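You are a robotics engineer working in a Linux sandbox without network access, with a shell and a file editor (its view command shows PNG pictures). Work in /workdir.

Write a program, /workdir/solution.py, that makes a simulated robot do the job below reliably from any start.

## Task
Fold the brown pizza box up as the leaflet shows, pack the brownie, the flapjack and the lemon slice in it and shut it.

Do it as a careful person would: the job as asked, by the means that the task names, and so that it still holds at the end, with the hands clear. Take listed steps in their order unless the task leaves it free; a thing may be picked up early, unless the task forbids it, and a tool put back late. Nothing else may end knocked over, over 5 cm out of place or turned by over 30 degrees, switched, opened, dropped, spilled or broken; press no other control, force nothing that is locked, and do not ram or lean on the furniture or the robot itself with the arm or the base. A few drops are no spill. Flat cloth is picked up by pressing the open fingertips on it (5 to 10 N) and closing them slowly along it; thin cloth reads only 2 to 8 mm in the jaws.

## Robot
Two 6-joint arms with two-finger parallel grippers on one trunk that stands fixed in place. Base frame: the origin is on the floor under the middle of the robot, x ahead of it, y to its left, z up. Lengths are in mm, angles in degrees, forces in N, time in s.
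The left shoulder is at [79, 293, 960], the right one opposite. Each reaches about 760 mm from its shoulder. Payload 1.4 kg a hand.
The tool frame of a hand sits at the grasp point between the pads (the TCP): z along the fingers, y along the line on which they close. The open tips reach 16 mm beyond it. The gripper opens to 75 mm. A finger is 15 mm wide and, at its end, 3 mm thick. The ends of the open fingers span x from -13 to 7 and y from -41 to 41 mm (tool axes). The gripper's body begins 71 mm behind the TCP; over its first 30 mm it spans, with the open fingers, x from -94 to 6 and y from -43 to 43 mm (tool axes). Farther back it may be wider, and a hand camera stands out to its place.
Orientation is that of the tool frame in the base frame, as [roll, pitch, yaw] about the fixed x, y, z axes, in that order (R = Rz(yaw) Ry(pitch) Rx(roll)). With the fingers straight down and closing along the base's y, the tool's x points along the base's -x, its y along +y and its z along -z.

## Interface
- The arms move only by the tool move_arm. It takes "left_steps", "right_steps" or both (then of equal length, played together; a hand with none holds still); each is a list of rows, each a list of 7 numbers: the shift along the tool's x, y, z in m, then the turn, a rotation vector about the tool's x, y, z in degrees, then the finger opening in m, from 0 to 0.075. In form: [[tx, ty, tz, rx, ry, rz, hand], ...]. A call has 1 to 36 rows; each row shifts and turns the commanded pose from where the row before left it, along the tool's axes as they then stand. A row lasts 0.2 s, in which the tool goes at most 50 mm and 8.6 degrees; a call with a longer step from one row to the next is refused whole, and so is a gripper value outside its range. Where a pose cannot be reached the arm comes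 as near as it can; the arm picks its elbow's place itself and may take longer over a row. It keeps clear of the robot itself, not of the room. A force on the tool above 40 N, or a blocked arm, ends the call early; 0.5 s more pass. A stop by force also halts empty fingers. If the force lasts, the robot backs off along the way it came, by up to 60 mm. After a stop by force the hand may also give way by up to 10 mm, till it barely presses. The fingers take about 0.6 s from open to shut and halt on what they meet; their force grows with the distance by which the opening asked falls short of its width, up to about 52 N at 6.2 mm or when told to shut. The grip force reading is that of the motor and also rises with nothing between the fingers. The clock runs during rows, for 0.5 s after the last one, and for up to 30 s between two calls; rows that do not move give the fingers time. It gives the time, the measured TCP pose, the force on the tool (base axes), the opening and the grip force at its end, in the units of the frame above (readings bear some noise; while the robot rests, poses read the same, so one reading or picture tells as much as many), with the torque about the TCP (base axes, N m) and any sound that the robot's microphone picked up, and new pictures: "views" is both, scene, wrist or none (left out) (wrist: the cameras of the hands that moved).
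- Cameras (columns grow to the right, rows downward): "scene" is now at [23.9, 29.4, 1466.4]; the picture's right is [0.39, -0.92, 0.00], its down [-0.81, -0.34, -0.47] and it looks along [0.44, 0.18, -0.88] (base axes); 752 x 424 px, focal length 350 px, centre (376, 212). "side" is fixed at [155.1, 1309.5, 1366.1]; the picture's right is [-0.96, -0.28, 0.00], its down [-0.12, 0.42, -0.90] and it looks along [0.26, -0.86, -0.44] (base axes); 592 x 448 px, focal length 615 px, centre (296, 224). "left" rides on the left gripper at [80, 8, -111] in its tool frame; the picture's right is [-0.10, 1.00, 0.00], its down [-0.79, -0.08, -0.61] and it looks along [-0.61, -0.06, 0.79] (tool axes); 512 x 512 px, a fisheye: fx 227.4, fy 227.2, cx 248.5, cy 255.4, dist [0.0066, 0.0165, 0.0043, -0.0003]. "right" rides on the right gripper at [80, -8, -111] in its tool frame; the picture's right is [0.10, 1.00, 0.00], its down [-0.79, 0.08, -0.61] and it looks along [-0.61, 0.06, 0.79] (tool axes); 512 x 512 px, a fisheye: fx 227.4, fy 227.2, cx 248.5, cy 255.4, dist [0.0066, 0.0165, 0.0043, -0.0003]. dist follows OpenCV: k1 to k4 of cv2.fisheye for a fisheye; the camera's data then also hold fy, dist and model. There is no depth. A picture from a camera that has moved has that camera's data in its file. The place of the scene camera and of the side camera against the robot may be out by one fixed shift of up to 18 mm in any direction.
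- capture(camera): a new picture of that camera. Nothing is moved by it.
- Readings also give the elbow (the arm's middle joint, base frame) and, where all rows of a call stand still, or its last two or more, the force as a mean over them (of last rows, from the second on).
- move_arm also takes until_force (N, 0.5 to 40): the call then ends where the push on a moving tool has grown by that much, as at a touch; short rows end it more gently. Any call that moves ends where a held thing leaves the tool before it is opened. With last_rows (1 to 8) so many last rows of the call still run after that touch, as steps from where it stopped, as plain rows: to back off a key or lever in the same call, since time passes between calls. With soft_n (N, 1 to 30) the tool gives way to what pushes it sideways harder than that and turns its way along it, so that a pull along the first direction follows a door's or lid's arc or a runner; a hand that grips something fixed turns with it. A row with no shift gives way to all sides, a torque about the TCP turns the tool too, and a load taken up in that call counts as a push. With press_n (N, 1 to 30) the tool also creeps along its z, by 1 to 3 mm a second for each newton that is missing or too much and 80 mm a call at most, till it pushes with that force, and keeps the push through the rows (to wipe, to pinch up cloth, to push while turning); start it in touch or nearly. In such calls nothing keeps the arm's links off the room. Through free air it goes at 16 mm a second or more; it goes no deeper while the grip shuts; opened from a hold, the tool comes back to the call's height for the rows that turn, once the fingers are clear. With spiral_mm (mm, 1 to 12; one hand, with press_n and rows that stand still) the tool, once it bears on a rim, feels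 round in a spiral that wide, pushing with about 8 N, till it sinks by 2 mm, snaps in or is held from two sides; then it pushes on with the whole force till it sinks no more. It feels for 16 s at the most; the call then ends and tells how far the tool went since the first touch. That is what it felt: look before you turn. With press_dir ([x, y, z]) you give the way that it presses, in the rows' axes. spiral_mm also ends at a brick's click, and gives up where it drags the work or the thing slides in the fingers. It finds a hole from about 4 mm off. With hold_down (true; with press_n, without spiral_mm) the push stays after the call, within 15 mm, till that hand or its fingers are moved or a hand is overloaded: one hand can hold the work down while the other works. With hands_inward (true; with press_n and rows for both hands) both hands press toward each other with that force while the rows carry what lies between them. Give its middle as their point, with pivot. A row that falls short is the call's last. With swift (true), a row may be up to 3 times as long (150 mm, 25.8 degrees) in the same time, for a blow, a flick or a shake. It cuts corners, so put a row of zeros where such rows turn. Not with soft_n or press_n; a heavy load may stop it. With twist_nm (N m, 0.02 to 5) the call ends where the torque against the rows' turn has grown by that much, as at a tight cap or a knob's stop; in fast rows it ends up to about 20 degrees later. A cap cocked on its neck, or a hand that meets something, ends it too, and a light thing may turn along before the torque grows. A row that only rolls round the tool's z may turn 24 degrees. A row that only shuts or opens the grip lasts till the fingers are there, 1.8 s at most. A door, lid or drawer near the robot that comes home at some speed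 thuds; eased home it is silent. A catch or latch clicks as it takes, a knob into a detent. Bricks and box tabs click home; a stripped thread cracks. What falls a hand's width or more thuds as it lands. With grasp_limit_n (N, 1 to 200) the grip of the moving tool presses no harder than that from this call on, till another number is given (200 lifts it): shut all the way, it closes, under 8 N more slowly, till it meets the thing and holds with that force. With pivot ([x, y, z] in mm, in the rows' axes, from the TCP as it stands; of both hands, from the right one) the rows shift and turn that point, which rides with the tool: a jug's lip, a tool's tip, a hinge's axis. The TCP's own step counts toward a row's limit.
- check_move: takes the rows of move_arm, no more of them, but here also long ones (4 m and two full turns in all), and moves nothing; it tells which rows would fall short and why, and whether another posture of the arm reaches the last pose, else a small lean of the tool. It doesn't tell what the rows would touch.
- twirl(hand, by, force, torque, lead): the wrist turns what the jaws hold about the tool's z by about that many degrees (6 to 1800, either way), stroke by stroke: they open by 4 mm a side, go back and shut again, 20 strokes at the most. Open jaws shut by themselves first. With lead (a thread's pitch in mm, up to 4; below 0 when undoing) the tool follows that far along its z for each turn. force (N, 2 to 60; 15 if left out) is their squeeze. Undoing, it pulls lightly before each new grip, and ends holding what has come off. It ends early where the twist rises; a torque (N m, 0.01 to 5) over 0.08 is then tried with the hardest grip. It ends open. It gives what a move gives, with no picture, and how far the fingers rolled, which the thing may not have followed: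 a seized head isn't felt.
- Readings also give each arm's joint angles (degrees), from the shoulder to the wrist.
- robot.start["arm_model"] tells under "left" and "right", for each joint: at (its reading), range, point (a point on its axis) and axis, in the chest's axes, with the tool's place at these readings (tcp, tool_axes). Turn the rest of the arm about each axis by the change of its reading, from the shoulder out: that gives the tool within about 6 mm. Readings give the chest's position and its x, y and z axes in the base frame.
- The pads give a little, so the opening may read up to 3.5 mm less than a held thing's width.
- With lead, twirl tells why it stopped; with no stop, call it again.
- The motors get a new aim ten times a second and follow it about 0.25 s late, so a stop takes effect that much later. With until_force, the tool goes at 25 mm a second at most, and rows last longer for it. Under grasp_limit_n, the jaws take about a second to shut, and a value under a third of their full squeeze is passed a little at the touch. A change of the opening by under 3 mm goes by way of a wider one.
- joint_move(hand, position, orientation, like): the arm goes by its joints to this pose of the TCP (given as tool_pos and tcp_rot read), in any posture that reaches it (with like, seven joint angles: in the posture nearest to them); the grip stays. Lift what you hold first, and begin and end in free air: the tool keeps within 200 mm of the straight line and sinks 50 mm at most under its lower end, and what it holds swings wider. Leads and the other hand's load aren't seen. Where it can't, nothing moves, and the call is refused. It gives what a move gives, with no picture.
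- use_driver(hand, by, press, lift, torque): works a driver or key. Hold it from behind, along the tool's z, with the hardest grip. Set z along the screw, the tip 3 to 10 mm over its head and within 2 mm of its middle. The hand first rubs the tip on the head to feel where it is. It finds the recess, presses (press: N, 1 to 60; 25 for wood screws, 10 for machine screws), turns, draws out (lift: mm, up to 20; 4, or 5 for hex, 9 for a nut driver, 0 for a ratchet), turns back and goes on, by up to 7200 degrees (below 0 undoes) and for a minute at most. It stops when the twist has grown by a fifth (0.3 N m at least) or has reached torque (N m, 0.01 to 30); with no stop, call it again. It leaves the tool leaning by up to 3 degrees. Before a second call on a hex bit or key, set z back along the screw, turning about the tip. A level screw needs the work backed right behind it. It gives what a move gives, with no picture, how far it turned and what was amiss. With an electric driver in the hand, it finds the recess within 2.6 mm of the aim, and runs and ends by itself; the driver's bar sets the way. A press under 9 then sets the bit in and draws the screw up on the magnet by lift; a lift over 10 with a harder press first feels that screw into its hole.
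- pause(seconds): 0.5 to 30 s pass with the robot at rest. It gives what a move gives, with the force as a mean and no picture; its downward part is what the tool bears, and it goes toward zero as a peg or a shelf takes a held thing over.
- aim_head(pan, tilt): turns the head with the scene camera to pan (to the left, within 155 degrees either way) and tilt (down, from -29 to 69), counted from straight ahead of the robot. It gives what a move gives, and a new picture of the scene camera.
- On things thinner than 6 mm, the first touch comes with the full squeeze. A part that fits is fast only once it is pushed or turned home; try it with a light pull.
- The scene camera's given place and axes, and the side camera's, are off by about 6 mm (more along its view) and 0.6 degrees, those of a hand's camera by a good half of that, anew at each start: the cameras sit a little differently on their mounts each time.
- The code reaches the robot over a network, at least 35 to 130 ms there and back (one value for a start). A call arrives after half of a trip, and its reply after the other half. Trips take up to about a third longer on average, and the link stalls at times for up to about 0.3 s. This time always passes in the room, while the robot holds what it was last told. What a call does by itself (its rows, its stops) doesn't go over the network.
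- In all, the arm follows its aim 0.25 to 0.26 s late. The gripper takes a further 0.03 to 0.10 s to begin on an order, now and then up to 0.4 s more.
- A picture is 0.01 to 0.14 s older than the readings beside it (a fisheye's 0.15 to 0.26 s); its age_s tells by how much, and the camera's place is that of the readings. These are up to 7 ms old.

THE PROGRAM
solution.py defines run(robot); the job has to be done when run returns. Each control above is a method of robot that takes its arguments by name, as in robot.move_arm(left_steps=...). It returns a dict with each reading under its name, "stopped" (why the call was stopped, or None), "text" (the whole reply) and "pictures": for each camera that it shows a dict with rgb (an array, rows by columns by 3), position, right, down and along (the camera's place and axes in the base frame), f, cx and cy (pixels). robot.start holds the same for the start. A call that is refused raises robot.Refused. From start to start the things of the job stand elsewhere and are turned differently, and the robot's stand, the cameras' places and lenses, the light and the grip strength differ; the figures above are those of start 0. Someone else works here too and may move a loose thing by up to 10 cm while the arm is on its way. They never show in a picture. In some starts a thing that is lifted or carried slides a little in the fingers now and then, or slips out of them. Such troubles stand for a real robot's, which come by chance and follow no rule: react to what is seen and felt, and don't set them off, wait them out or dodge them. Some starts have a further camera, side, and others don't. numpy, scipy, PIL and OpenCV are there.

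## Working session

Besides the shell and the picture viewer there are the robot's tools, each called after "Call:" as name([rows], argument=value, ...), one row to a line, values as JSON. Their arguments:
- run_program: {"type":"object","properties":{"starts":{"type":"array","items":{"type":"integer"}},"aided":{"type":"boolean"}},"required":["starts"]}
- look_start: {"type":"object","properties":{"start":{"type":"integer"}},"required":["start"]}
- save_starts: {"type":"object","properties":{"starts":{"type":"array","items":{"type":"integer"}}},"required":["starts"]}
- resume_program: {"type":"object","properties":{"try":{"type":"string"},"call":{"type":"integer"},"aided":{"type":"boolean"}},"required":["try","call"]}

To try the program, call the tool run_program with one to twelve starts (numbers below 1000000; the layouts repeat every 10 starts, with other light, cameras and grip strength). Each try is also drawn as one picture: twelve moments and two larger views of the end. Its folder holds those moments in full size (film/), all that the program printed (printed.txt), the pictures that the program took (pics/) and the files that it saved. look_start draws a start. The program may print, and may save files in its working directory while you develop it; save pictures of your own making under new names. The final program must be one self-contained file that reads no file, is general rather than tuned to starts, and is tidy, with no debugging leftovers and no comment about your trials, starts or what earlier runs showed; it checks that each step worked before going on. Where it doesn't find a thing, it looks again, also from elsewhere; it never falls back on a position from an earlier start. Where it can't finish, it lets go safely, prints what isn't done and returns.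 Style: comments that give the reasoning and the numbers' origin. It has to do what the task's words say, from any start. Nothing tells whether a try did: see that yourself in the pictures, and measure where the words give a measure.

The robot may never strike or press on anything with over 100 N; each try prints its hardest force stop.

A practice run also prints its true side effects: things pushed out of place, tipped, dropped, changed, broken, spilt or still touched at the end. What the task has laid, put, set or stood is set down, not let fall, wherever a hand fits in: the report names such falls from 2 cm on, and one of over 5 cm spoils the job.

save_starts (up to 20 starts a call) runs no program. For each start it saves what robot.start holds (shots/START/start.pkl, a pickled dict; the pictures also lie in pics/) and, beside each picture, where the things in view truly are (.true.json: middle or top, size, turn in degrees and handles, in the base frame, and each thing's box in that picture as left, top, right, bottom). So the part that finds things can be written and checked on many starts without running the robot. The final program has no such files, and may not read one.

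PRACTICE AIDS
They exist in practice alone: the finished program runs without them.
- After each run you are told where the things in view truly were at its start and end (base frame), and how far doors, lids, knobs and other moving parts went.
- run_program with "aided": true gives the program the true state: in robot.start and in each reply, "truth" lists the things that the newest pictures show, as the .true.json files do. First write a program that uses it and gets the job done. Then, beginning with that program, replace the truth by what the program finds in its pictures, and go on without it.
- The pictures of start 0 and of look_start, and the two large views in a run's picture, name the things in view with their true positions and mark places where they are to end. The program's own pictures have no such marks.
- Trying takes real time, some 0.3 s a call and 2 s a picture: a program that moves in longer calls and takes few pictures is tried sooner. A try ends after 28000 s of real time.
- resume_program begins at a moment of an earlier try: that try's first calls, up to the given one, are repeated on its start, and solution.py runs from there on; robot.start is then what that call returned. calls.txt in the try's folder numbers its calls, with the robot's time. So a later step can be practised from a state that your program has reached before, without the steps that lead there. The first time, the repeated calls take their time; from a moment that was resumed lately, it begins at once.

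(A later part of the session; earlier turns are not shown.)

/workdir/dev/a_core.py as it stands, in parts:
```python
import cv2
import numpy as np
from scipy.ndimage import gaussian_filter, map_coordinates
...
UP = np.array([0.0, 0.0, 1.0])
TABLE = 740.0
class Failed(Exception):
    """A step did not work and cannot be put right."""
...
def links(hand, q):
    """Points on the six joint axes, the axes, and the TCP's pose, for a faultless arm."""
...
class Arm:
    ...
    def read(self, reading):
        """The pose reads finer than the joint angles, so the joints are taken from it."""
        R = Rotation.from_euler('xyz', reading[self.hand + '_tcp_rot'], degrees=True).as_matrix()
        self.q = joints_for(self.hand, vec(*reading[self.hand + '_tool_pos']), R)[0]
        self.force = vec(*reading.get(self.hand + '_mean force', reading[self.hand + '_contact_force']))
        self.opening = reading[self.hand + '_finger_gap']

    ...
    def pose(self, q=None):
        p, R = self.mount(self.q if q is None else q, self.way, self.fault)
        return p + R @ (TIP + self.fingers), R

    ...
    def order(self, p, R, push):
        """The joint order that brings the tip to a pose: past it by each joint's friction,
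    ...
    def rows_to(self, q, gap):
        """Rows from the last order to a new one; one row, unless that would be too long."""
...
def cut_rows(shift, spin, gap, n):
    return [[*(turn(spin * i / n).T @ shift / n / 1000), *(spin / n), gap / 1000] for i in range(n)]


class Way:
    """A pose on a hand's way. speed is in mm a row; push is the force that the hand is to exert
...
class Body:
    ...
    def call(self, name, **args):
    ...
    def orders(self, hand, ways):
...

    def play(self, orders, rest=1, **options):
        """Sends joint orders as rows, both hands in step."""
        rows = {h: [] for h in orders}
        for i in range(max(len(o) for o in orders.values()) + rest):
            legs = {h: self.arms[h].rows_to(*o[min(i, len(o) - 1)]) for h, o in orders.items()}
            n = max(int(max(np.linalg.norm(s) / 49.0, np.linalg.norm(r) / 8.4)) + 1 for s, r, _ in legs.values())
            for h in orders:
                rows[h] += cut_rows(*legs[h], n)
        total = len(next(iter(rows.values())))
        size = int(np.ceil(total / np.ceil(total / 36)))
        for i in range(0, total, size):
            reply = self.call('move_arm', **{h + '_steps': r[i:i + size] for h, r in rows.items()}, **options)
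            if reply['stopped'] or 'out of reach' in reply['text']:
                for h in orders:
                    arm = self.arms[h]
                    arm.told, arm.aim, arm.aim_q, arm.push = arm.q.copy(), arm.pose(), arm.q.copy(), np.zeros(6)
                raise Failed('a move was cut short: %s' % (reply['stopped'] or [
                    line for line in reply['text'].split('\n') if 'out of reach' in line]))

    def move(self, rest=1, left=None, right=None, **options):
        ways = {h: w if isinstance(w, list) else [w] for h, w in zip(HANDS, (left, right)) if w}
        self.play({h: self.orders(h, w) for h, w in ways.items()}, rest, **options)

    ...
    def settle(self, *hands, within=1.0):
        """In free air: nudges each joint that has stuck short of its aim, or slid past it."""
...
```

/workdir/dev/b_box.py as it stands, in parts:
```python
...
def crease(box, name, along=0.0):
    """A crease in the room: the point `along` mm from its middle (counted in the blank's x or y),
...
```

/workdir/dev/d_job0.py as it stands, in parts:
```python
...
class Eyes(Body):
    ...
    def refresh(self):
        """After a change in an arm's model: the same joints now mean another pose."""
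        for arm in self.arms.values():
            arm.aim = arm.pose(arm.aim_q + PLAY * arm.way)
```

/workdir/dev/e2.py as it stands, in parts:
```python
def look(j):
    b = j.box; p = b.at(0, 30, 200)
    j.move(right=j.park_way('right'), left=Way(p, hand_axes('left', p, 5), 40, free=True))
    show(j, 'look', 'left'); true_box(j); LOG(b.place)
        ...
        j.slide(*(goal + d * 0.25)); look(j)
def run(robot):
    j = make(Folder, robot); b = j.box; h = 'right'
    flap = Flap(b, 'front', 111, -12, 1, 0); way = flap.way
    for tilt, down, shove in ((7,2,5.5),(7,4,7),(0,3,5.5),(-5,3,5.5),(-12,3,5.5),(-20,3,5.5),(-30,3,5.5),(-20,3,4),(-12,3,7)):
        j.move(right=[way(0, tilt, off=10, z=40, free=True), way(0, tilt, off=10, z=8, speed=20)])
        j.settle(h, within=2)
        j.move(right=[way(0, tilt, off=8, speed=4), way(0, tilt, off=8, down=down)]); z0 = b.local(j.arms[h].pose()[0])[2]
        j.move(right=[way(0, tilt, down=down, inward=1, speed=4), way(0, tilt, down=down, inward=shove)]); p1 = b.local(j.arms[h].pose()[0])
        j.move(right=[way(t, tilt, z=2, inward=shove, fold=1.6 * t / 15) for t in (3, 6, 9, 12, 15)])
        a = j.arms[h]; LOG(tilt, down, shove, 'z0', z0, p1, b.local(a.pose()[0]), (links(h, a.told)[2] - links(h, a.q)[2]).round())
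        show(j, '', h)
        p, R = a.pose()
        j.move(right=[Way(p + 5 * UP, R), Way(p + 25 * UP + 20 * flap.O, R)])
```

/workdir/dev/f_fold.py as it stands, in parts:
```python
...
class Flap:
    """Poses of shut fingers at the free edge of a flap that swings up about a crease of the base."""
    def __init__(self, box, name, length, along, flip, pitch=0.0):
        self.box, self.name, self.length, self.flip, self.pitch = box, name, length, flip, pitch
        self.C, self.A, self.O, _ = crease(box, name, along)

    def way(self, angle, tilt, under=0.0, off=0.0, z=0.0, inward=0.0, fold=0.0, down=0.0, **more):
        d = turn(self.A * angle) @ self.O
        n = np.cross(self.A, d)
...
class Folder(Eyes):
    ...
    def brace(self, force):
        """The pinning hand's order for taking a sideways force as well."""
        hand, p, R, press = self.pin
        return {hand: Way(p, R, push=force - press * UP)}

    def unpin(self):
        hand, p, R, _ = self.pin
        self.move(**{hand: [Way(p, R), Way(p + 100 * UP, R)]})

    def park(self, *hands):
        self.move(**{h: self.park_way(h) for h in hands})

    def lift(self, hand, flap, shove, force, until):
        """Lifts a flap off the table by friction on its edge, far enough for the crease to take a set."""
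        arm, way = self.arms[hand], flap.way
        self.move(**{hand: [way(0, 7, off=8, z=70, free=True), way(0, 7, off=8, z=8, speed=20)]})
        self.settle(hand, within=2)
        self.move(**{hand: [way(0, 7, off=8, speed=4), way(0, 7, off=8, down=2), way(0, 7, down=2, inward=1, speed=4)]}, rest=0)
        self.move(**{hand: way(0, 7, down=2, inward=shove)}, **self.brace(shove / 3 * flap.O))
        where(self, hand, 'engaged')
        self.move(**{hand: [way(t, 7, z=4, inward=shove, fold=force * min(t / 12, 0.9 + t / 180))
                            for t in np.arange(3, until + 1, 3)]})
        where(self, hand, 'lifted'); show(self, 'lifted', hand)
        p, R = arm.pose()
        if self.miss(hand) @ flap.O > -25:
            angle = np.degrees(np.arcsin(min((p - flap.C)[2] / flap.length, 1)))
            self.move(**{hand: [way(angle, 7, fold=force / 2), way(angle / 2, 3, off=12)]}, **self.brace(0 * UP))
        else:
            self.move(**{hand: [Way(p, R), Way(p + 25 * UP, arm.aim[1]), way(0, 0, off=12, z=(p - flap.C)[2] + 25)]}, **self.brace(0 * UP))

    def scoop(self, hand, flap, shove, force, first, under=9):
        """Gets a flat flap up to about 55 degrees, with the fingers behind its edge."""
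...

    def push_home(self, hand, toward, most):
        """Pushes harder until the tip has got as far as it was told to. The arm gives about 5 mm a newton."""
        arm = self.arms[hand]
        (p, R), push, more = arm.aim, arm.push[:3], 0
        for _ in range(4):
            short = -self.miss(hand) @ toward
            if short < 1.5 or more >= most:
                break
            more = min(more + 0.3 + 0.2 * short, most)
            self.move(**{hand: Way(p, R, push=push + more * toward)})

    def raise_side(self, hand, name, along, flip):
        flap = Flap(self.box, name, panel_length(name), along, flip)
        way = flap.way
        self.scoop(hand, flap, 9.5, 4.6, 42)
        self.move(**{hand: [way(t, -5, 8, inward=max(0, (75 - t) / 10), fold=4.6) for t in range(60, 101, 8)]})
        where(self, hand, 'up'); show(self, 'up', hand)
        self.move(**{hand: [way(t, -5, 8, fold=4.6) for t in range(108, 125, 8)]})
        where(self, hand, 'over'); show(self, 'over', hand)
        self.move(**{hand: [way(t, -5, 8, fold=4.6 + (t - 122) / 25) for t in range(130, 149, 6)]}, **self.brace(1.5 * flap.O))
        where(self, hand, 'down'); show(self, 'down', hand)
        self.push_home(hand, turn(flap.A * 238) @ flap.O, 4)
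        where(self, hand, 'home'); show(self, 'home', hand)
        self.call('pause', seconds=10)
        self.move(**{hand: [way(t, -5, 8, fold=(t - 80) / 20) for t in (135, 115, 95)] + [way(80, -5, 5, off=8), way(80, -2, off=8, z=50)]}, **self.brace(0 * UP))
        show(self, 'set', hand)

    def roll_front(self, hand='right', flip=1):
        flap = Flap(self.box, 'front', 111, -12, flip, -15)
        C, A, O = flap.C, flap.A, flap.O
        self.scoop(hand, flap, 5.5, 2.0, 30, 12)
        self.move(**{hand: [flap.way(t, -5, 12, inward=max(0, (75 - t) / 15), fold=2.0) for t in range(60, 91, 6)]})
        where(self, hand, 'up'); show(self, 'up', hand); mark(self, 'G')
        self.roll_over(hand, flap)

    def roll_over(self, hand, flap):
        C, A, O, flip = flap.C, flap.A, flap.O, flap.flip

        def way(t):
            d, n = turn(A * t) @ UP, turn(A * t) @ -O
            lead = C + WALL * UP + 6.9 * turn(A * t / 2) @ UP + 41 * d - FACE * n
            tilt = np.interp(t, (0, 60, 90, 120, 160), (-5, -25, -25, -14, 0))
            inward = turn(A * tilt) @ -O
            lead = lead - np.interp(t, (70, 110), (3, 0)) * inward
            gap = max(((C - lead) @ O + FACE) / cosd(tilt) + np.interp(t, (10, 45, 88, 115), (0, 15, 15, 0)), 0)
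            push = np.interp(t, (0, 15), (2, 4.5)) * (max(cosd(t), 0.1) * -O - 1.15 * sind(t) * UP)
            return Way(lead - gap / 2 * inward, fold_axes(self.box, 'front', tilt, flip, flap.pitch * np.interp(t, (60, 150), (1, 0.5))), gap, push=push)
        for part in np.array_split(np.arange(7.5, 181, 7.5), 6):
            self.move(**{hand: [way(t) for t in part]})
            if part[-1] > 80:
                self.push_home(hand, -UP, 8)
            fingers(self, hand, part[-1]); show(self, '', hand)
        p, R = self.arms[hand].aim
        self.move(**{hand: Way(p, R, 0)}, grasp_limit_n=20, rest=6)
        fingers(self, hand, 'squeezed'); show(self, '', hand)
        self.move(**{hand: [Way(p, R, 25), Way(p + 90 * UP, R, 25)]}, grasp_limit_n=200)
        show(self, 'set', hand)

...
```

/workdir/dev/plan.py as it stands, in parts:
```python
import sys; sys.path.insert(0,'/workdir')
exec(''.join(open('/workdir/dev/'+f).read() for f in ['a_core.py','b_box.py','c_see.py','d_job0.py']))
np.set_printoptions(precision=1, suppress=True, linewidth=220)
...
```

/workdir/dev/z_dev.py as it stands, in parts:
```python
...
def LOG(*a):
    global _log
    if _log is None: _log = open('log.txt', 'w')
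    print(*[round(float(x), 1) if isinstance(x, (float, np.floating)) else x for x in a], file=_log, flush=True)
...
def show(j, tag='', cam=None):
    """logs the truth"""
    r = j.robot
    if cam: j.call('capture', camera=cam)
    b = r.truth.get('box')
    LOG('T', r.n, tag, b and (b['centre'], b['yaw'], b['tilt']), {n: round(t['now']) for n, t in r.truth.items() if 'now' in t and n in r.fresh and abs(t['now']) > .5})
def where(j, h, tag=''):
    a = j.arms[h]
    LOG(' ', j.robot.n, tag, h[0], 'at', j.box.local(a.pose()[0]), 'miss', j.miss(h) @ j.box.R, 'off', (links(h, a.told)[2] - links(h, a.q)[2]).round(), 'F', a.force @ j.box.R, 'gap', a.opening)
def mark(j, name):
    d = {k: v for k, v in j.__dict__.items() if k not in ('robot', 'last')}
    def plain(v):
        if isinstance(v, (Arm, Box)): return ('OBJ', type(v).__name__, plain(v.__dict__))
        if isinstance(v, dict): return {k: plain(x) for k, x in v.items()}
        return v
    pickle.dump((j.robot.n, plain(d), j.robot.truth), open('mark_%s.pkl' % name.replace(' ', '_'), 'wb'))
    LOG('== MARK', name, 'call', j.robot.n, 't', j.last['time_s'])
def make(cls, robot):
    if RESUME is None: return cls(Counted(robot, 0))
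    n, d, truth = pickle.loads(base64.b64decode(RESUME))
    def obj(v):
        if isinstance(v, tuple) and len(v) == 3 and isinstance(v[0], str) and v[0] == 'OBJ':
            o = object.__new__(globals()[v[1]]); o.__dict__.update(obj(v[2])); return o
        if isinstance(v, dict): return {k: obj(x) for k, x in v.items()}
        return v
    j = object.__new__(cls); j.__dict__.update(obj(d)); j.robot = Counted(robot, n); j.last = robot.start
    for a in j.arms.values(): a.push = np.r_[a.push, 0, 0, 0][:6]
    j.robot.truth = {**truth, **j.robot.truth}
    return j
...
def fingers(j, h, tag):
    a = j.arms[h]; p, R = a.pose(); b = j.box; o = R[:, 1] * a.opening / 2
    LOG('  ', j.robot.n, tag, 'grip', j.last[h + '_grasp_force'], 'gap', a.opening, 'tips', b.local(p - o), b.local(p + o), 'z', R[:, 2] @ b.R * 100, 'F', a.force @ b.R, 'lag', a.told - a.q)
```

```bash
cd /workdir/dev; python3 - <<'E'
s=open('f_fold.py').read()
a=s.index("    def lift("); b=s.index("    def push_home")
new='''    def bears(self, hand, flap):
        """Whether the fingers still push on the flap: once they slip off, the arm catches up with its order."""
        arm = self.arms[hand]
        return (links(hand, arm.q)[2] - links(hand, arm.told)[2]) @ flap.O > 13

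    def catch_edge(self, hand, flap, tilt, shove):
        """Runs the fingers' ends along the table into the edge of a flat flap."""
        way = flap.way
        self.move(**{hand: [way(0, tilt, off=9, z=70, free=True), way(0, tilt, off=9, z=8, speed=20)]})
        self.settle(hand, within=2)
        self.move(**{hand: [way(0, tilt, off=8, speed=4), way(0, tilt, off=8, down=3), way(0, tilt, down=3, inward=1, speed=4)]}, rest=0)
        self.move(**{hand: way(0, tilt, down=2.5, inward=shove)}, **self.brace(shove / 3 * flap.O))
        where(self, hand, 'engaged')

    def back_off(self, hand, flap):
        p, R = self.arms[hand].pose()
        self.move(**{hand: [Way(p, R), Way(p + 25 * UP, R), flap.way(0, 0, off=12, z=p[2] - TABLE + 25)]}, **self.brace(0 * UP))

    def scoop_short(self, hand, flap):
        """Gets a wall up to about 55 degrees. Friction on its edge lifts it far enough for the
        crease to take a set; then the fingers come again, behind the edge."""
        arm, way = self.arms[hand], flap.way
        for attempt in range(5):
            self.catch_edge(hand, flap, 7, 9.5)
            self.move(**{hand: [way(t, 7, z=min(t / 2, 4), inward=9.5, fold=3.6 * min(t / 12, 0.9 + t / 180)) for t in range(3, 43, 3)]})
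            where(self, hand, 'lifted'); show(self, 'lifted', hand)
            if self.bears(hand, flap):
                angle = np.degrees(np.arcsin(min((arm.pose()[0] - flap.C)[2] / flap.length, 1)))
                self.move(**{hand: [way(angle, 7, fold=1.8), way(angle / 2, 3, off=12)]}, **self.brace(0 * UP))
            else:
                self.back_off(hand, flap)
            self.move(**{hand: [way(0, -5, off=10, z=10, speed=15), way(0, -5, off=8, z=1, speed=5), way(0, -5, z=1, speed=6),
                                way(6, -5, 4, inward=6)]}, **self.brace(2.5 * flap.O))
            where(self, hand, 'under')
            self.move(**{hand: [way(t, -5, 9, inward=np.interp(t, (20, 45), (6.5, 4)), fold=min(0.3 * (t - 9), 4.6)) for t in range(12, 55, 6)]})
            where(self, hand, 'second'); show(self, 'second', hand)
            if self.bears(hand, flap):
                return
            self.back_off(hand, flap)
        raise Failed('the %s would not come up' % flap.name)

    def scoop_long(self, hand, flap, shove, force):
        """Gets a long strip up to 54 degrees in one stroke: friction lifts its edge, which
        from about 30 degrees on rides up the finger."""
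        for attempt in range(5):
            self.catch_edge(hand, flap, 0, shove + 0.5 * attempt)
            for angles in np.split(np.arange(2, 55, 2), [8]):
                self.move(**{hand: [flap.way(t, -min(t / 6, 5), np.interp(t, (25, 50), (0, 12)), z=1, fold=force * min(t / 18, 1),
                                             inward=(shove + 0.5 * attempt) * np.interp(t, (30, 54), (1, 0.5))) for t in angles]})
                where(self, hand, 'scooped'); show(self, '', hand)
                if not self.bears(hand, flap):
                    break
            else:
                return
            self.back_off(hand, flap)
        raise Failed('the %s would not come up' % flap.name)

'''
s=s[:a]+new+s[b:]
s=s.replace("self.scoop(hand, flap, 9.5, 4.6, 42)","self.scoop_short(hand, flap)").replace("self.scoop(hand, flap, 5.5, 2.0, 30, 12)","self.scoop_long(hand, flap, 6.5, 2.0)")
s=s.replace("inward=max(0, (75 - t) / 15), fold=2.0","inward=max(0, (75 - t) / 8), fold=2.0")
open('f_fold.py','w').write(s)
s=open('z_dev.py').read()
s=s.replace("    j.robot.truth = {**truth","    if 'longer' not in d:\n        j.longer = 1\n        for a in j.arms.values(): a.fingers[2] += 2\n        j.refresh()\n    j.robot.truth = {**truth")
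open('z_dev.py','w').write(s)
open('e2.py','w').write(open('e.py').read().split('def run')[0]+'''def run(robot):
    j = make(Folder, robot); b = j.box
    j.roll_front(); mark(j, 'H'); LOG(j.heard)
    j.park('right'); j.unpin(); look(j); mark(j, 'I')
''')
E
../mk -r 054 F f_fold.py e2.py && ./dry
```

```text
resume 054_start4 call 195
right run:916 roll_front:775 roll_over:797 7 [415.  19. 843.] [40. 56. 49. 70. 94. 32.]
right run:917 park:683 12 [436. -33. 862.] [33. 51. 54. 70. 94. 29.]
left run:917 look:907 13 [415. 142. 941.] [24. 33. 67. 74. 88. -1.]
dry ok
```

Call:
resume_program(try="054_start4", call=195, aided=true)

```text
start 4: the program crashed; ended at 459 s after 51 calls; force stops 0; side effects: bake box is still touched; picture: runs/056_start4/film.png
truly, at the start (base frame, mm): brown pizza box middle [389.0, 133.0, 741.0], turned -11.0 degrees; brownie middle [327.0, -165.0, 750.0], turned 137.0 degrees; brown pizza box inside top [389.0, 135.0, 743.0], turned -11.0 degrees; flapjack middle [475.0, -177.0, 750.0], turned 128.0 degrees; lemon slice middle [594.0, -144.0, 750.0], turned 126.0 degrees; brown pizza box left side middle [273.0, 156.0, 741.0], turned to 0.0 degrees (shut 90.0, open 0.0); brown pizza box back wall middle [412.0, 254.0, 741.0], turned to -0.0 degrees (shut 90.0, open 0.0); brown pizza box left back ear middle [296.0, 276.0, 741.0], turned to 0.0 degrees (shut 90.0, open 0.0); brown pizza box right side middle [505.0, 110.0, 741.0], turned to 0.0 degrees (shut 90.0, open 0.0); brown pizza box front wall middle [365.0, 12.0, 741.0], turned to -0.0 degrees (shut 90.0, open 0.0); brown pizza box left front ear middle [249.0, 35.0, 741.0], turned to -0.0 degrees (shut 90.0, open 0.0); brown pizza box right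 back ear middle [528.0, 230.0, 741.0], turned to 0.0 degrees (shut 90.0, open 0.0); brown pizza box wall top middle [359.0, -17.0, 741.0], turned to -0.0 degrees (shut 90.0, open 0.0); brown pizza box lid middle [435.0, 370.0, 741.0], turned to 0.0 degrees (shut 90.0, open 0.0); brown pizza box left lid wing middle [330.0, 394.0, 741.0], turned to 0.0 degrees (shut 90.0, open 0.0); brown pizza box inner wall middle [353.0, -46.0, 741.0], turned to -0.0 degrees (shut 90.0, open 0.0)
truly, at the end (base frame, mm): brown pizza box middle [423.0, 109.0, 741.0], turned 5.0 degrees; brownie middle [327.0, -165.0, 750.0], turned 137.0 degrees; brown pizza box inside top [422.0, 111.0, 743.0], turned 5.0 degrees; flapjack middle [475.0, -177.0, 750.0], turned 128.0 degrees; lemon slice middle [594.0, -144.0, 750.0], turned 126.0 degrees; brown pizza box left back ear middle [351.0, 199.0, 769.0], turned to 85.6 degrees (shut 90.0, open 0.0); brown pizza box back wall middle [412.0, 232.0, 741.0], turned to 0.1 degrees (shut 90.0, open 0.0); brown pizza box right back ear middle [478.0, 210.0, 769.0], turned to 85.0 degrees (shut 90.0, open 0.0); brown pizza box left side middle [330.0, 101.0, 768.0], turned to 87.7 degrees (shut 90.0, open 0.0); brown pizza box right side middle [515.0, 117.0, 768.0], turned to 86.9 degrees (shut 90.0, open 0.0); brown pizza box inner wall middle [438.0, -73.0, 742.0], turned to -0.3 degrees (shut 90.0, open 0.0); brown pizza box wall top middle [436.0, -44.0, 742.0], turned to -0.3 degrees (shut 90.0, open 0.0); brown pizza box left front ear middle [367.0, 11.0, 769.0], turned to 90.1 degrees (shut 90.0, open 0.0); brown pizza box front wall middle [433.0, -14.0, 742.0], turned to 0.6 degrees (shut 90.0, open 0.0); brown pizza box right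 front ear middle [494.0, 20.0, 770.0], turned to 88.3 degrees (shut 90.0, open 0.0); brown pizza box lid middle [402.0, 349.0, 742.0], turned to -0.1 degrees (shut 90.0, open 0.0)
truly, parts that move: brown pizza box left side turns from 90 (shut) to 0 (open) degrees: 0 at the start, 0 to 87.8 on the way, 87.7 at the end; brown pizza box back wall turns from 90 (shut) to 0 (open) degrees: -0 at the start, -0 to 0.1 on the way, 0.1 at the end; brown pizza box left back ear turns from 90 (shut) to 0 (open) degrees: 0 at the start, 0 to 85.7 on the way, 85.6 at the end; brown pizza box right side turns from 90 (shut) to 0 (open) degrees: 0 at the start, 0 to 87 on the way, 86.9 at the end; brown pizza box front wall turns from 90 (shut) to 0 (open) degrees: -0 at the start, -0 to 9 on the way, 0.6 at the end; brown pizza box left front ear turns from 90 (shut) to 0 (open) degrees: -0 at the start, -0 to 90.2 on the way, 90.1 at the end; brown pizza box right back ear turns from 90 (shut) to 0 (open) degrees: 0 at the start, 0 to 85.1 on the way, 85 at the end; brown pizza box wall top turns from 90 (shut) to 0 (open) degrees: -0 at the start, -0.3 to 8.3 on the way, -0.3 at the end
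Traceback (most recent call last):
  File "solution.py", line 916, in run
    j.roll_front(); mark(j, 'H'); LOG(j.heard)
    ~~~~~~~~~~~~^^
  File "solution.py", line 772, in roll_front
    self.scoop_long(hand, flap, 6.5, 2.0)
    ~~~~~~~~~~~~~~~^^^^^^^^^^^^^^^^^^^^^^
  File "solution.py", line 740, in scoop_long
    raise Failed('the %s would not come up' % flap.name)
<run_path>.Failed: the front would not come up
```

```bash
cd /workdir; ./lg 170 | sed 's/be. [89].,*//g'
```

```text
 201 engaged r at [-12.5 -206.4 -0.5] miss [-0.5 4.2 1.] off [-3. 36. -7.] F [-4.1 -8.9 4.] gap 0
 202 scooped r at [-13. -201.6 29.] miss [-1. 5.1 -1.2] off [2. 39. 18.] F [5.3 -4.1 -1.] gap 0
T 203 ([423, 107, 741], 5, 0) {side- 88,  side+ 87, front 8, fe- 90,  top 7, inner 6, fe+ 88}
 204 scooped r at [-8. -141.3 80.5] miss [4. 24.7 2.6] off [3. 2. 15.] F [1.5 -1.2 -2.8] gap 0
T 205 ([423, 107, 741], 5, 0) {side- 88,  side+ 87, fe- 90,  fe+ 88}
 212 engaged r at [-12.3 -205.7 -0.3] miss [-0.3 4.9 1.2] off [-3. 37. -6.] F [-4.4 -7.4 4.4] gap 0
 213 scooped r at [-12.9 -200.6 31.2] miss [-0.9 6.1 1.] off [2. 41. 18.] F [7. -3.3 -1.5] gap 0
T 214 ([423, 107, 741], 5, 0) {side- 88,  side+ 87, front 9, fe- 90,  top 7, inner 7, fe+ 88}
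 215 scooped r at [-8.4 -141.6 81.8] miss [3.6 24.4 3.8] off [4. 3. 16.] F [2.5 0.3 -1.7] gap 0
T 216 ([423, 107, 741], 5, 0) {side- 88,  side+ 87, fe- 90,  fe+ 88}
 222 engaged r at [-12.6 -205. -0.4] miss [-0.6 5.6 1.1] off [-3. 40. -6.] F [-4.3 -9. 3.5] gap 0
 223 scooped r at [-12.9 -200. 30.3] miss [-0.9 6.7 0.1] off [2. 43. 19.] F [6.9 -3.4 -1.6] gap 0
T 224 ([423, 108, 741], 5, 0) {side- 88,  side+ 87, front 9, fe- 90,  top 7, inner 7, fe+ 88}
 225 scooped r at [-10.1 -141. 78.4] miss [1.9 25. 0.4] off [5. 2. 18.] F [0.6 -1.1 -2.9] gap 0
T 226 ([423, 108, 741], 5, 0) {side- 88,  side+ 87, fe- 90,  fe+ 88}
 232 engaged r at [-12.5 -204.5 -0.3] miss [-0.5 6.1 1.2] off [-3. 42. -6.] F [-0.6 -8.1 5.8] gap 0
 233 scooped r at [-13.1 -199.4 30.4] miss [-1.1 7.3 0.2] off [2. 45. 18.] F [7.1 -4.2 -0.9] gap 0
T 234 ([423, 108, 741], 5, 0) {side- 88,  side+ 87, front 8, fe- 90,  top 8, inner 7, fe+ 88}
 235 scooped r at [-11.4 -141.4 77.3] miss [0.6 24.6 -0.6] off [5. 3. 17.] F [-0.4 -0.5 -3.] gap 0
T 236 ([423, 108, 741], 5, 0) {side- 88,  side+ 87, fe- 90,  fe+ 88}
 241 engaged r at [-13.5 -203.6 -0.3] miss [-1.5 7. 1.1] off [-2. 44. -5.] F [-5.6 -10.6 4.2] gap 0
 242 scooped r at [-14. -198.1 31.5] miss [-2. 8.6 1.3] off [3. 46. 18.] F [6.1 -4.8 -1.4] gap 0
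T 243 ([423, 109, 741], 5, 0) {side- 88,  side+ 87, front 9, fe- 90,  top 8, inner 8, fe+ 88}
 244 scooped r at [-10.2 -141.1 77.6] miss [1.8 24.9 -0.3] off [4. 4. 18.] F [1.8 -0.3 -2.7] gap 0
T 245 ([423, 109, 741], 5, 0) {side- 88,  side+ 87, front 1, fe- 90,  fe+ 88}
```

```bash
cd /workdir/dev; python3 - <<'E'
s=open('f_fold.py').read()
a=s.index("    def scoop_short("); b=s.index("    def push_home")
new='''    def scoop(self, hand, flap, end, shove, until):
        """Gets a flat flap up to about 55 degrees. Friction on its edge lifts `end`, the flap or its last
        part, far enough for a crease to take a set; then the fingers come again, behind the edge."""
        arm, way = self.arms[hand], flap.way
        for attempt in range(5):
            self.catch_edge(hand, end, 7, shove)
            self.move(**{hand: [end.way(t, 7, z=min(t / 2, 4), inward=shove, fold=0.8 * end.force * min(t / 12, 0.9 + t / 180))
                                for t in np.linspace(0, until, 15)[1:]]})
            where(self, hand, 'lifted'); show(self, 'lifted', hand)
            if self.bears(hand, flap):
                angle = np.degrees(np.arcsin(min((arm.pose()[0] - end.C)[2] / end.length, 1)))
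                self.move(**{hand: [end.way(angle, 7, fold=0.4 * end.force), end.way(angle / 2, 3, off=12)]}, **self.brace(0 * UP))
            else:
                self.back_off(hand, flap)
            inward = 2.5 + 0.85 * flap.force
            self.move(**{hand: [way(0, -5, off=10, z=10, speed=15), way(0, -5, off=8, z=1, speed=5), way(0, -5, z=1, speed=6),
                                way(6, -5, flap.under / 2, inward=inward)]}, **self.brace(0.4 * inward * flap.O))
            where(self, hand, 'under'); show(self, '', hand)
            self.move(**{hand: [way(t, -5, flap.under, inward=inward * np.interp(t, (20, 45), (1, 0.6)), fold=flap.force * min((t - 9) / 15, 1))
                                for t in range(12, 55, 6)]})
            where(self, hand, 'second'); show(self, 'second', hand)
            if self.bears(hand, flap):
                return
            self.back_off(hand, flap)
        raise Failed('the %s would not come up' % flap.name)

'''
s=s[:a]+new+s[b:]
s=s.replace("self.scoop_short(hand, flap)","self.scoop(hand, flap, flap, 9.5, 42)").replace("self.scoop_long(hand, flap, 6.5, 2.0)","self.scoop(hand, flap, Flap(self.box, 'inner', 51.1, -12, flip), 10.5, 50)")
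s=s.replace("        self.C, self.A, self.O, _ = crease(box, name, along)\n","        self.C, self.A, self.O, _ = crease(box, name, along)\n        self.force = 245 / length\n        self.under = 6 + length / 18\n")
open('f_fold.py','w').write(s)
E
../mk -r 054 F f_fold.py e2.py && ./dry
```

```text
resume 054_start4 call 195
right run:905 roll_front:764 roll_over:786 7 [415.  19. 843.] [40. 56. 49. 70. 94. 32.]
right run:906 park:685 12 [436. -33. 862.] [33. 51. 54. 70. 94. 29.]
left run:906 look:896 13 [415. 142. 941.] [24. 33. 67. 74. 88. -1.]
dry ok
```

Call:
resume_program(try="054_start4", call=195, aided=true)

```text
start 4: the program crashed; ended at 427 s after 38 calls; force stops 0; side effects: bake box is still touched; bake box front is still touched; bake box inner is still touched; picture: runs/057_start4/film.png
truly, at the start (base frame, mm): brown pizza box middle [389.0, 133.0, 741.0], turned -11.0 degrees; brownie middle [327.0, -165.0, 750.0], turned 137.0 degrees; brown pizza box inside top [389.0, 135.0, 743.0], turned -11.0 degrees; flapjack middle [475.0, -177.0, 750.0], turned 128.0 degrees; lemon slice middle [594.0, -144.0, 750.0], turned 126.0 degrees; brown pizza box left side middle [273.0, 156.0, 741.0], turned to 0.0 degrees (shut 90.0, open 0.0); brown pizza box back wall middle [412.0, 254.0, 741.0], turned to -0.0 degrees (shut 90.0, open 0.0); brown pizza box left back ear middle [296.0, 276.0, 741.0], turned to 0.0 degrees (shut 90.0, open 0.0); brown pizza box right side middle [505.0, 110.0, 741.0], turned to 0.0 degrees (shut 90.0, open 0.0); brown pizza box front wall middle [365.0, 12.0, 741.0], turned to -0.0 degrees (shut 90.0, open 0.0); brown pizza box left front ear middle [249.0, 35.0, 741.0], turned to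 -0.0 degrees (shut 90.0, open 0.0); brown pizza box right back ear middle [528.0, 230.0, 741.0], turned to 0.0 degrees (shut 90.0, open 0.0); brown pizza box wall top middle [359.0, -17.0, 741.0], turned to -0.0 degrees (shut 90.0, open 0.0); brown pizza box lid middle [435.0, 370.0, 741.0], turned to 0.0 degrees (shut 90.0, open 0.0); brown pizza box left lid wing middle [330.0, 394.0, 741.0], turned to 0.0 degrees (shut 90.0, open 0.0); brown pizza box inner wall middle [353.0, -46.0, 741.0], turned to -0.0 degrees (shut 90.0, open 0.0)
truly, at the end (base frame, mm): brown pizza box middle [422.0, 111.0, 741.0], turned 5.0 degrees; brownie middle [327.0, -165.0, 750.0], turned 137.0 degrees; brown pizza box inside top [422.0, 113.0, 743.0], turned 5.0 degrees; flapjack middle [475.0, -177.0, 750.0], turned 128.0 degrees; lemon slice middle [594.0, -144.0, 750.0], turned 126.0 degrees; brown pizza box inner wall middle [429.0, 37.0, 774.0], turned to 44.4 degrees (shut 90.0, open 0.0); brown pizza box wall top middle [430.0, 17.0, 794.0], turned to 96.8 degrees (shut 90.0, open 0.0); brown pizza box front wall middle [431.0, 14.0, 768.0], turned to 88.5 degrees (shut 90.0, open 0.0); brown pizza box left front ear middle [369.0, 13.0, 768.0], turned to 89.9 degrees (shut 90.0, open 0.0); brown pizza box left back ear middle [352.0, 201.0, 768.0], turned to 85.6 degrees (shut 90.0, open 0.0); brown pizza box back wall middle [412.0, 234.0, 742.0], turned to 0.1 degrees (shut 90.0, open 0.0); brown pizza box right front ear middle [492.0, 24.0, 768.0], turned to 89.8 degrees (shut 90.0, open 0.0); brown pizza box right back ear middle [476.0, 212.0, 768.0], turned to 85.0 degrees (shut 90.0, open 0.0); brown pizza box left side middle [331.0, 104.0, 768.0], turned to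 90.2 degrees (shut 90.0, open 0.0); brown pizza box right side middle [513.0, 119.0, 768.0], turned to 90.2 degrees (shut 90.0, open 0.0); brown pizza box lid middle [401.0, 352.0, 742.0], turned to -0.1 degrees (shut 90.0, open 0.0)
truly, parts that move: brown pizza box left side turns from 90 (shut) to 0 (open) degrees: 0 at the start, 0 to 90.2 on the way, 90.2 at the end; brown pizza box back wall turns from 90 (shut) to 0 (open) degrees: -0 at the start, -0 to 0.1 on the way, 0.1 at the end; brown pizza box left back ear turns from 90 (shut) to 0 (open) degrees: 0 at the start, 0 to 85.7 on the way, 85.6 at the end; brown pizza box right side turns from 90 (shut) to 0 (open) degrees: 0 at the start, 0 to 90.2 on the way, 90.2 at the end; brown pizza box front wall turns from 90 (shut) to 0 (open) degrees: -0 at the start, -0 to 90.5 on the way, 88.5 at the end; brown pizza box left front ear turns from 90 (shut) to 0 (open) degrees: -0 at the start, -0 to 90.4 on the way, 89.9 at the end; brown pizza box right back ear turns from 90 (shut) to 0 (open) degrees: 0 at the start, 0 to 85.1 on the way, 85 at the end; brown pizza box wall top turns from 90 (shut) to 0 (open) degrees: -0 at the start, -0.2 to 97.5 on the way, 96.8 at the end
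Traceback (most recent call last):
  File "solution.py", line 905, in run
    j.roll_front(); mark(j, 'H'); LOG(j.heard)
    ~~~~~~~~~~~~^^
  File "solution.py", line 764, in roll_front
    self.roll_over(hand, flap)
    ~~~~~~~~~~~~~~^^^^^^^^^^^^
  File "solution.py", line 779, in roll_over
    self.move(**{hand: [way(t) for t in part]})
    ~~~~~~~~~^^^^^^^^^^^^^^^^^^^^^^^^^^^^^^^^^^
  File "solution.py", line 241, in move
    self.play({h: self.orders(h, w) for h, w in ways.items()}, rest, **options)
    ~~~~~~~~~^^^^^^^^^^^^^^^^^^^^^^^^^^^^^^^^^^^^^^^^^^^^^^^^^^^^^^^^^^^^^^^^^^
  File "solution.py", line 236, in play
    raise Failed('a move was cut short: %s' % (reply['stopped'] or [
<run_path>.Failed: a move was cut short: stopped in row 5 (right hand): the held thing left the tool; the commanded pose is now the measured one
```

```bash
cd /workdir; ./lg 170 | sed 's/be. [89].,*//g'
```

```text
 201 engaged r at [-9.1 -205.5 -0.2] miss [2.9 5.1 1.4] off [-6. 60. -7.] F [-0.9 -12. 4.2] gap 0
 202 lifted r at [-9.2 -191.6 36.8] miss [2.8 1.9 -5.4] off [-7. 62. -8.] F [-5.1 -13.2 3.1] gap 0
T 203 lifted ([423, 110, 741], 5, 0) {side- 88,  side+ 87, front 6, fe- 90,  top 15, inner 14, fe+ 88}
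 205 under r at [-14.1 -202.5 1.1] miss [-2.1 7.7 -2.9] off [5. 20. 14.] F [6.5 -1.7 -1.7] gap 0
T 206 ([423, 110, 741], 5, 0) {side- 88,  side+ 87, fe- 90,  fe+ 88}
 207 second r at [-11.2 -144.5 77.7] miss [0.8 21.6 1.] off [9. 6. 18.] F [1.7 0. -2.3] gap 0
T 208 second ([423, 110, 741], 5, 0) {side- 88,  side+ 87, fe- 90,  top 1, inner 1, fe+ 88}
 214 engaged r at [-13.1 -202.2 -0.3] miss [-1.1 8.4 1.3] off [-2. 57. -7.] F [-5. -12.9 4.5] gap 0
 215 lifted r at [-13.7 -189.5 38.1] miss [-1.7 4. -4.] off [-3. 60. -10.] F [-5.7 -14. 4.3] gap 0
T 216 lifted ([422, 111, 741], 5, 0) {side- 88,  side+ 87, front 7, fe- 90,  top 16, inner 15, fe+ 88}
 218 under r at [-14. -201.6 2.2] miss [-2. 8.5 -1.9] off [5. 19. 14.] F [6.2 -1. -2.9] gap 0
T 219 ([422, 111, 741], 5, 0) {side- 88,  side+ 87, fe- 90,  top 3, fe+ 88}
 220 second r at [-14.5 -167. 76.7] miss [-2.5 -1. -0.1] off [10. 27. 20.] F [-0.7 -5.5 -0.1] gap 0
T 221 second ([422, 111, 741], 5, 0) {side- 88,  side+ 87, front 33, fe- 90,  top 15, inner 11, fe+ 88}
 222 up r at [-12.6 -96.6 100.6] miss [-0.6 4.4 1.6] off [-1. 9. -4.] F [-5. -6. -0.4] gap 0
T 223 up ([422, 111, 741], 5, 0) {side- 88,  side+ 87, front 80, fe- 90,  top 10, inner 7, fe+ 88}
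== MARK G call 223 t 417
 224 30 grip 0 gap 28.7 tips [-14.5 -100.5 89.1] [-14.7 -72.9 97.1] z [25.7 27. -92.8] F [5. 0.6 1.1] lag [0.2 -0.9 0.6 -2.2 -2.6 1.2]
T 225 ([422, 111, 741], 5, 0) {side- 88,  side+ 87, front 90, fe- 90,  top 15, inner 11, fe+ 90}
 226 60 grip 0.1 gap 56.2 tips [-13.1 -103.3 56.] [-13.5 -53.2 81.4] z [25.6 43.9 -86.1] F [0.7 0.7 5.3] lag [-0.2 2. 1.2 1.2 0.6 0.2]
T 227 ([422, 111, 741], 5, 0) {side- 88,  side+ 87, front 90, fe- 90,  top 44, inner 14, fe+ 91}
 228 90 grip 1.2 gap 65.1 tips [-10.9 -103.2 28.6] [-11.4 -45.1 58.] z [21.7 44.2 -87.] F [-3.5 -0.6 4.8] lag [-0.1 2.1 0.1 3.2 2.3 -1.4]
T 229 ([422, 111, 741], 5, 0) {side- 89,  side+ 88, front 90, fe- 90,  top 75, inner 13, fe+ 91}
 231 120 grip 0.4 gap 45 tips [-11.7 -93.8 26.6] [-12.2 -50.3 38.3] z [17.1 25.9 -95.1] F [-3.7 -2.7 5.] lag [0.4 2.7 0.3 1.8 2.4 -0.4]
T 232 ([422, 111, 741], 5, 0) {side- 90,  side+ 90, front 88, fe- 90,  top 98, inner 20, fe+ 90}
 # 233 [stopped in row 5 (right hand) the held thing left the tool; the commanded pose is now the measured one]
```

```bash
cd /workdir/dev; python3 - <<'E'
s=open('a_core.py').read()
a=s.index("    def play("); b=s.index("    def move(")
new='''    def play(self, orders, rest=1, carrying=False, **options):
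        """Sends joint orders as rows, both hands in step."""
        count, done = max(len(o) for o in orders.values()) + rest, 0
        while done < count:
            rows, owner = {h: [] for h in orders}, []
            while done < count and len(owner) < 30:
                legs = {h: self.arms[h].rows_to(*o[min(done, len(o) - 1)]) for h, o in orders.items()}
                n = max(int(max(np.linalg.norm(s) / 49.0, np.linalg.norm(r) / 8.4)) + 1 for s, r, _ in legs.values())
                for h in orders:
                    rows[h] += cut_rows(*legs[h], n)
                owner += [done] * n
                done += 1
            reply = self.call('move_arm', **{h + '_steps': r for h, r in rows.items()}, **options)
            why = reply['stopped'] or ''.join(line for line in reply['text'].split('\\n') if 'out of reach' in line)
            if not why:
                continue
            for h in orders:
                self.arms[h].told = self.arms[h].q.copy()
            if 'held thing' in why and not carrying:
                # Card that touches both fingers counts as held; its coming free is no mishap.
                row = re.search(r'row (\\d+)', why)
                done = min(owner[min(int(row[1]), len(owner)) - 1] if row else done, count - 1)
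                continue
            for h in orders:
                arm = self.arms[h]
                arm.aim, arm.aim_q, arm.push = arm.pose(), arm.q.copy(), np.zeros(6)
            raise Failed('a move was cut short: ' + why)

'''
s=s[:a]+new+s[b:]
s=s.replace("import cv2\n","import re\n\nimport cv2\n")
open('a_core.py','w').write(s)
s=open('f_fold.py').read()
s=s.replace("10.5, 50)","9.5, 68)")
s=s.replace("way(0, -5, off=8, z=1, speed=5), way(0, -5, z=1, speed=6),\n                                way(6, -5, flap.under / 2, inward=inward)]","way(0, -5, off=8, down=1, speed=5), way(0, -5, down=1, speed=6),\n                                way(0, -5, down=1, inward=inward)]")
s=s.replace("way(t, -5, flap.under, inward=inward *","way(t, -5, min(flap.under, t), inward=inward *")
s=s.replace("fold=flap.force * min((t - 9) / 15, 1))\n                                for t in range(12, 55, 6)]","fold=flap.force * np.clip((t - 9) / 15, 0, 1))\n                                for t in range(6, 55, 4)]")
s=s.replace("            fingers(self, hand, part[-1]); show(self, '', hand)\n","            fingers(self, hand, part[-1]); show(self, '', hand); where(self, 'left')\n")
open('f_fold.py','w').write(s)
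E
../mk -r 054 F f_fold.py e2.py && ./dry
```

```text
resume 054_start4 call 195
right run:916 roll_front:772 scoop:727 13 [422. -54. 792.] [33. 60. 55. 70. 96. 26.]
right run:916 roll_front:775 roll_over:797 7 [415.  19. 843.] [40. 56. 49. 70. 94. 32.]
right run:917 park:696 12 [436. -33. 862.] [33. 51. 54. 70. 94. 29.]
left run:917 look:907 13 [415. 142. 941.] [24. 33. 67. 74. 88. -1.]
dry ok
```

Call:
resume_program(try="054_start4", call=195, aided=true)

```text
start 4: the program crashed; ended at 413 s after 31 calls; force stops 0; side effects: bake box is still touched; bake box front is still touched; bake box inner is still touched; picture: runs/058_start4/film.png
truly, at the start (base frame, mm): brown pizza box middle [389.0, 133.0, 741.0], turned -11.0 degrees; brownie middle [327.0, -165.0, 750.0], turned 137.0 degrees; brown pizza box inside top [389.0, 135.0, 743.0], turned -11.0 degrees; flapjack middle [475.0, -177.0, 750.0], turned 128.0 degrees; lemon slice middle [594.0, -144.0, 750.0], turned 126.0 degrees; brown pizza box left side middle [273.0, 156.0, 741.0], turned to 0.0 degrees (shut 90.0, open 0.0); brown pizza box back wall middle [412.0, 254.0, 741.0], turned to -0.0 degrees (shut 90.0, open 0.0); brown pizza box left back ear middle [296.0, 276.0, 741.0], turned to 0.0 degrees (shut 90.0, open 0.0); brown pizza box right side middle [505.0, 110.0, 741.0], turned to 0.0 degrees (shut 90.0, open 0.0); brown pizza box front wall middle [365.0, 12.0, 741.0], turned to -0.0 degrees (shut 90.0, open 0.0); brown pizza box left front ear middle [249.0, 35.0, 741.0], turned to -0.0 degrees (shut 90.0, open 0.0); brown pizza box right back ear middle [528.0, 230.0, 741.0], turned to 0.0 degrees (shut 90.0, open 0.0); brown pizza box wall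 top middle [359.0, -17.0, 741.0], turned to -0.0 degrees (shut 90.0, open 0.0); brown pizza box lid middle [435.0, 370.0, 741.0], turned to 0.0 degrees (shut 90.0, open 0.0); brown pizza box left lid wing middle [330.0, 394.0, 741.0], turned to 0.0 degrees (shut 90.0, open 0.0); brown pizza box inner wall middle [353.0, -46.0, 741.0], turned to -0.0 degrees (shut 90.0, open 0.0)
truly, at the end (base frame, mm): brown pizza box middle [422.0, 112.0, 741.0], turned 5.0 degrees; brownie middle [327.0, -165.0, 750.0], turned 137.0 degrees; brown pizza box inside top [422.0, 114.0, 743.0], turned 5.0 degrees; flapjack middle [475.0, -177.0, 750.0], turned 128.0 degrees; lemon slice middle [594.0, -144.0, 750.0], turned 126.0 degrees; brown pizza box inner wall middle [428.0, 33.0, 770.0], turned to 57.7 degrees (shut 90.0, open 0.0); brown pizza box front wall middle [430.0, 16.0, 768.0], turned to 90.3 degrees (shut 90.0, open 0.0); brown pizza box wall top middle [430.0, 19.0, 794.0], turned to 97.9 degrees (shut 90.0, open 0.0); brown pizza box left front ear middle [368.0, 14.0, 768.0], turned to 89.8 degrees (shut 90.0, open 0.0); brown pizza box left back ear middle [352.0, 202.0, 768.0], turned to 85.6 degrees (shut 90.0, open 0.0); brown pizza box back wall middle [411.0, 235.0, 742.0], turned to 0.0 degrees (shut 90.0, open 0.0); brown pizza box right front ear middle [491.0, 24.0, 768.0], turned to 89.8 degrees (shut 90.0, open 0.0); brown pizza box right back ear middle [476.0, 213.0, 768.0], turned to 85.0 degrees (shut 90.0, open 0.0); brown pizza box left side middle [331.0, 104.0, 768.0], turned to 90.3 degrees (shut 90.0, open 0.0); brown pizza box right side middle [513.0, 120.0, 768.0], turned to 90.3 degrees (shut 90.0, open 0.0); brown pizza box lid middle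 [401.0, 352.0, 742.0], turned to -0.0 degrees (shut 90.0, open 0.0)
truly, parts that move: brown pizza box left side turns from 90 (shut) to 0 (open) degrees: 0 at the start, 0 to 90.3 on the way, 90.3 at the end; brown pizza box back wall turns from 90 (shut) to 0 (open) degrees: -0 at the start, -0 to 0.1 on the way, 0 at the end; brown pizza box left back ear turns from 90 (shut) to 0 (open) degrees: 0 at the start, 0 to 85.7 on the way, 85.6 at the end; brown pizza box right side turns from 90 (shut) to 0 (open) degrees: 0 at the start, 0 to 90.3 on the way, 90.3 at the end; brown pizza box front wall turns from 90 (shut) to 0 (open) degrees: -0 at the start, -0 to 90.5 on the way, 90.3 at the end; brown pizza box left front ear turns from 90 (shut) to 0 (open) degrees: -0 at the start, -0 to 92.2 on the way, 89.8 at the end; brown pizza box right back ear turns from 90 (shut) to 0 (open) degrees: 0 at the start, 0 to 85.1 on the way, 85 at the end; brown pizza box wall top turns from 90 (shut) to 0 (open) degrees: -0 at the start, -0.1 to 97.9 on the way, 97.9 at the end
Traceback (most recent call last):
  File "solution.py", line 916, in run
    j.roll_front(); mark(j, 'H'); LOG(j.heard)
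    ~~~~~~~~~~~~^^
  File "solution.py", line 775, in roll_front
    self.roll_over(hand, flap)
    ~~~~~~~~~~~~~~^^^^^^^^^^^^
  File "solution.py", line 790, in roll_over
    self.move(**{hand: [way(t) for t in part]})
    ~~~~~~~~~^^^^^^^^^^^^^^^^^^^^^^^^^^^^^^^^^^
  File "solution.py", line 252, in move
    self.play({h: self.orders(h, w) for h, w in ways.items()}, rest, **options)
    ~~~~~~~~~^^^^^^^^^^^^^^^^^^^^^^^^^^^^^^^^^^^^^^^^^^^^^^^^^^^^^^^^^^^^^^^^^^
  File "solution.py", line 248, in play
    raise Failed('a move was cut short: ' + why)
<run_path>.Failed: a move was cut short: right hand out of reach, approached as far as the arm can: row 2 (row 2: the arm would meet the other arm; short by 6.0 mm and 1.0 degrees)
```

```bash
cd /workdir; ./lg 170 | sed 's/be. [89].,*//g'
```

```text
 201 engaged r at [-8.3 -204.8 -0.2] miss [3.7 5.7 1.4] off [-5. 51. -9.] F [-1.6 -10.9 4.6] gap 0
 202 lifted r at [-9.3 -189.3 38.5] miss [2.7 -9.3 -12.3] off [-8. 61. -10.] F [-5.9 -14.2 2.9] gap 0
T 203 lifted ([422, 111, 741], 5, 0) {side- 88,  side+ 87, front 6, fe- 90,  top 16, inner 15, fe+ 88}
 205 under r at [-13.9 -202.2 -0.3] miss [-1.9 8.4 1.2] off [-2. 19. -5.] F [-5. -4.9 3.6] gap 0
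T 206 ([422, 112, 741], 5, 0) {side- 88,  side+ 87, fe- 90,  top 2, fe+ 88}
 207 second r at [-15.3 -168.6 75.6] miss [-3.3 -2.6 -1.2] off [11. 30. 21.] F [-0.8 -4.3 -0.7] gap 0
T 208 second ([422, 112, 741], 5, 0) {side- 88,  side+ 87, front 31, fe- 90,  top 14, inner 11, fe+ 88}
 209 up r at [-14.6 -95.1 99.7] miss [-2.6 5.9 0.7] off [1. 9. -4.] F [-5.2 -4.7 0.4] gap 0
T 210 up ([422, 112, 741], 5, 0) {side- 88,  side+ 87, front 81, fe- 90,  top 10, inner 7, fe+ 89}
== MARK G call 210 t 398.2
 211 30 grip 0.1 gap 28.7 tips [-16. -100.4 86.6] [-16. -72.8 94.6] z [25.1 27.1 -92.9] F [4.2 -0.1 1.7] lag [0.2 -1. 0.6 -2.3 -2.4 0.9]
T 212 ([422, 112, 741], 5, 0) {side- 88,  side+ 87, front 90, fe- 90,  top 16, inner 11, fe+ 90}
 212 l at [-6.2 54.6 1.9] miss [-6.2 4.6 -0.8] off [-25. 3. -25.] F [2.8 0.4 11.9] gap 69.9
 213 60 grip 0.9 gap 55.5 tips [-14.4 -102.4 53.7] [-14.9 -52.9 78.8] z [25.1 43.9 -86.3] F [0.2 -0.1 6.2] lag [-0.4 1.9 1.5 1. 0.6 0.1]
T 214 ([422, 112, 741], 5, 0) {side- 88,  side+ 87, front 90, fe- 90,  top 45, inner 14, fe+ 90}
 214 l at [-6.2 54.6 1.9] miss [-6.2 4.6 -0.8] off [-25. 3. -25.] F [2.4 0.8 12.9] gap 69.9
 215 90 grip 1.7 gap 64.7 tips [-12.6 -102.6 26.1] [-13.2 -44.7 55.1] z [20.8 44. -87.3] F [-4.6 -1.2 3.9] lag [-0.2 1.9 0.2 2.9 2.3 -1.4]
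T 216 ([422, 112, 741], 5, 0) {side- 89,  side+ 88, front 90, fe- 90,  top 78, inner 13, fe+ 91}
 216 l at [-6.2 54.5 1.9] miss [-6.2 4.5 -0.8] off [-25. 3. -25.] F [1.9 -0.1 12.1] gap 69.9
 218 120 grip 0.6 gap 44.7 tips [-12.7 -92.1 26.6] [-13.3 -48.9 38.3] z [17.2 26.1 -95.] F [-3. -2.2 5.2] lag [0.2 2.9 -0.1 2. 2.3 -0.6]
T 219 ([422, 112, 741], 5, 0) {side- 90,  side+ 90, front 90, fe- 92,  top 98, inner 18, fe+ 92}
 219 l at [-6.2 54.6 1.9] miss [-6.2 4.6 -0.8] off [-25. 3. -25.] F [1.8 0.4 12.2] gap 69.9
 # 220 [stopped in row 5 (right hand) the held thing left the tool; the commanded pose is now the measured one]
 # 222 [stopped in row 2 (right hand) the held thing left the tool; the commanded pose is now the measured one]
 224 150 grip 1.6 gap 30 tips [-12.8 -91.5 17.5] [-12.8 -61.6 19.8] z [12.3 7.8 -98.9] F [-5.1 -3.9 5.1] lag [0.2 2.3 1.1 -0.1 1.6 0.1]
T 225 ([422, 112, 741], 5, 0) {side- 90,  side+ 90, front 90, fe- 90,  top 98, inner 51, fe+ 90}
 225 l at [-4.9 55.6 3.9] miss [-4.9 5.6 1.2] off [-26. 2. -27.] F [-1. 0.4 0.4] gap 69.9
 # 226 [right hand out of reach, approached as far as the arm can row 2 (row 2 the arm would meet the other arm; short by 6 mm and 1 degrees)]
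```

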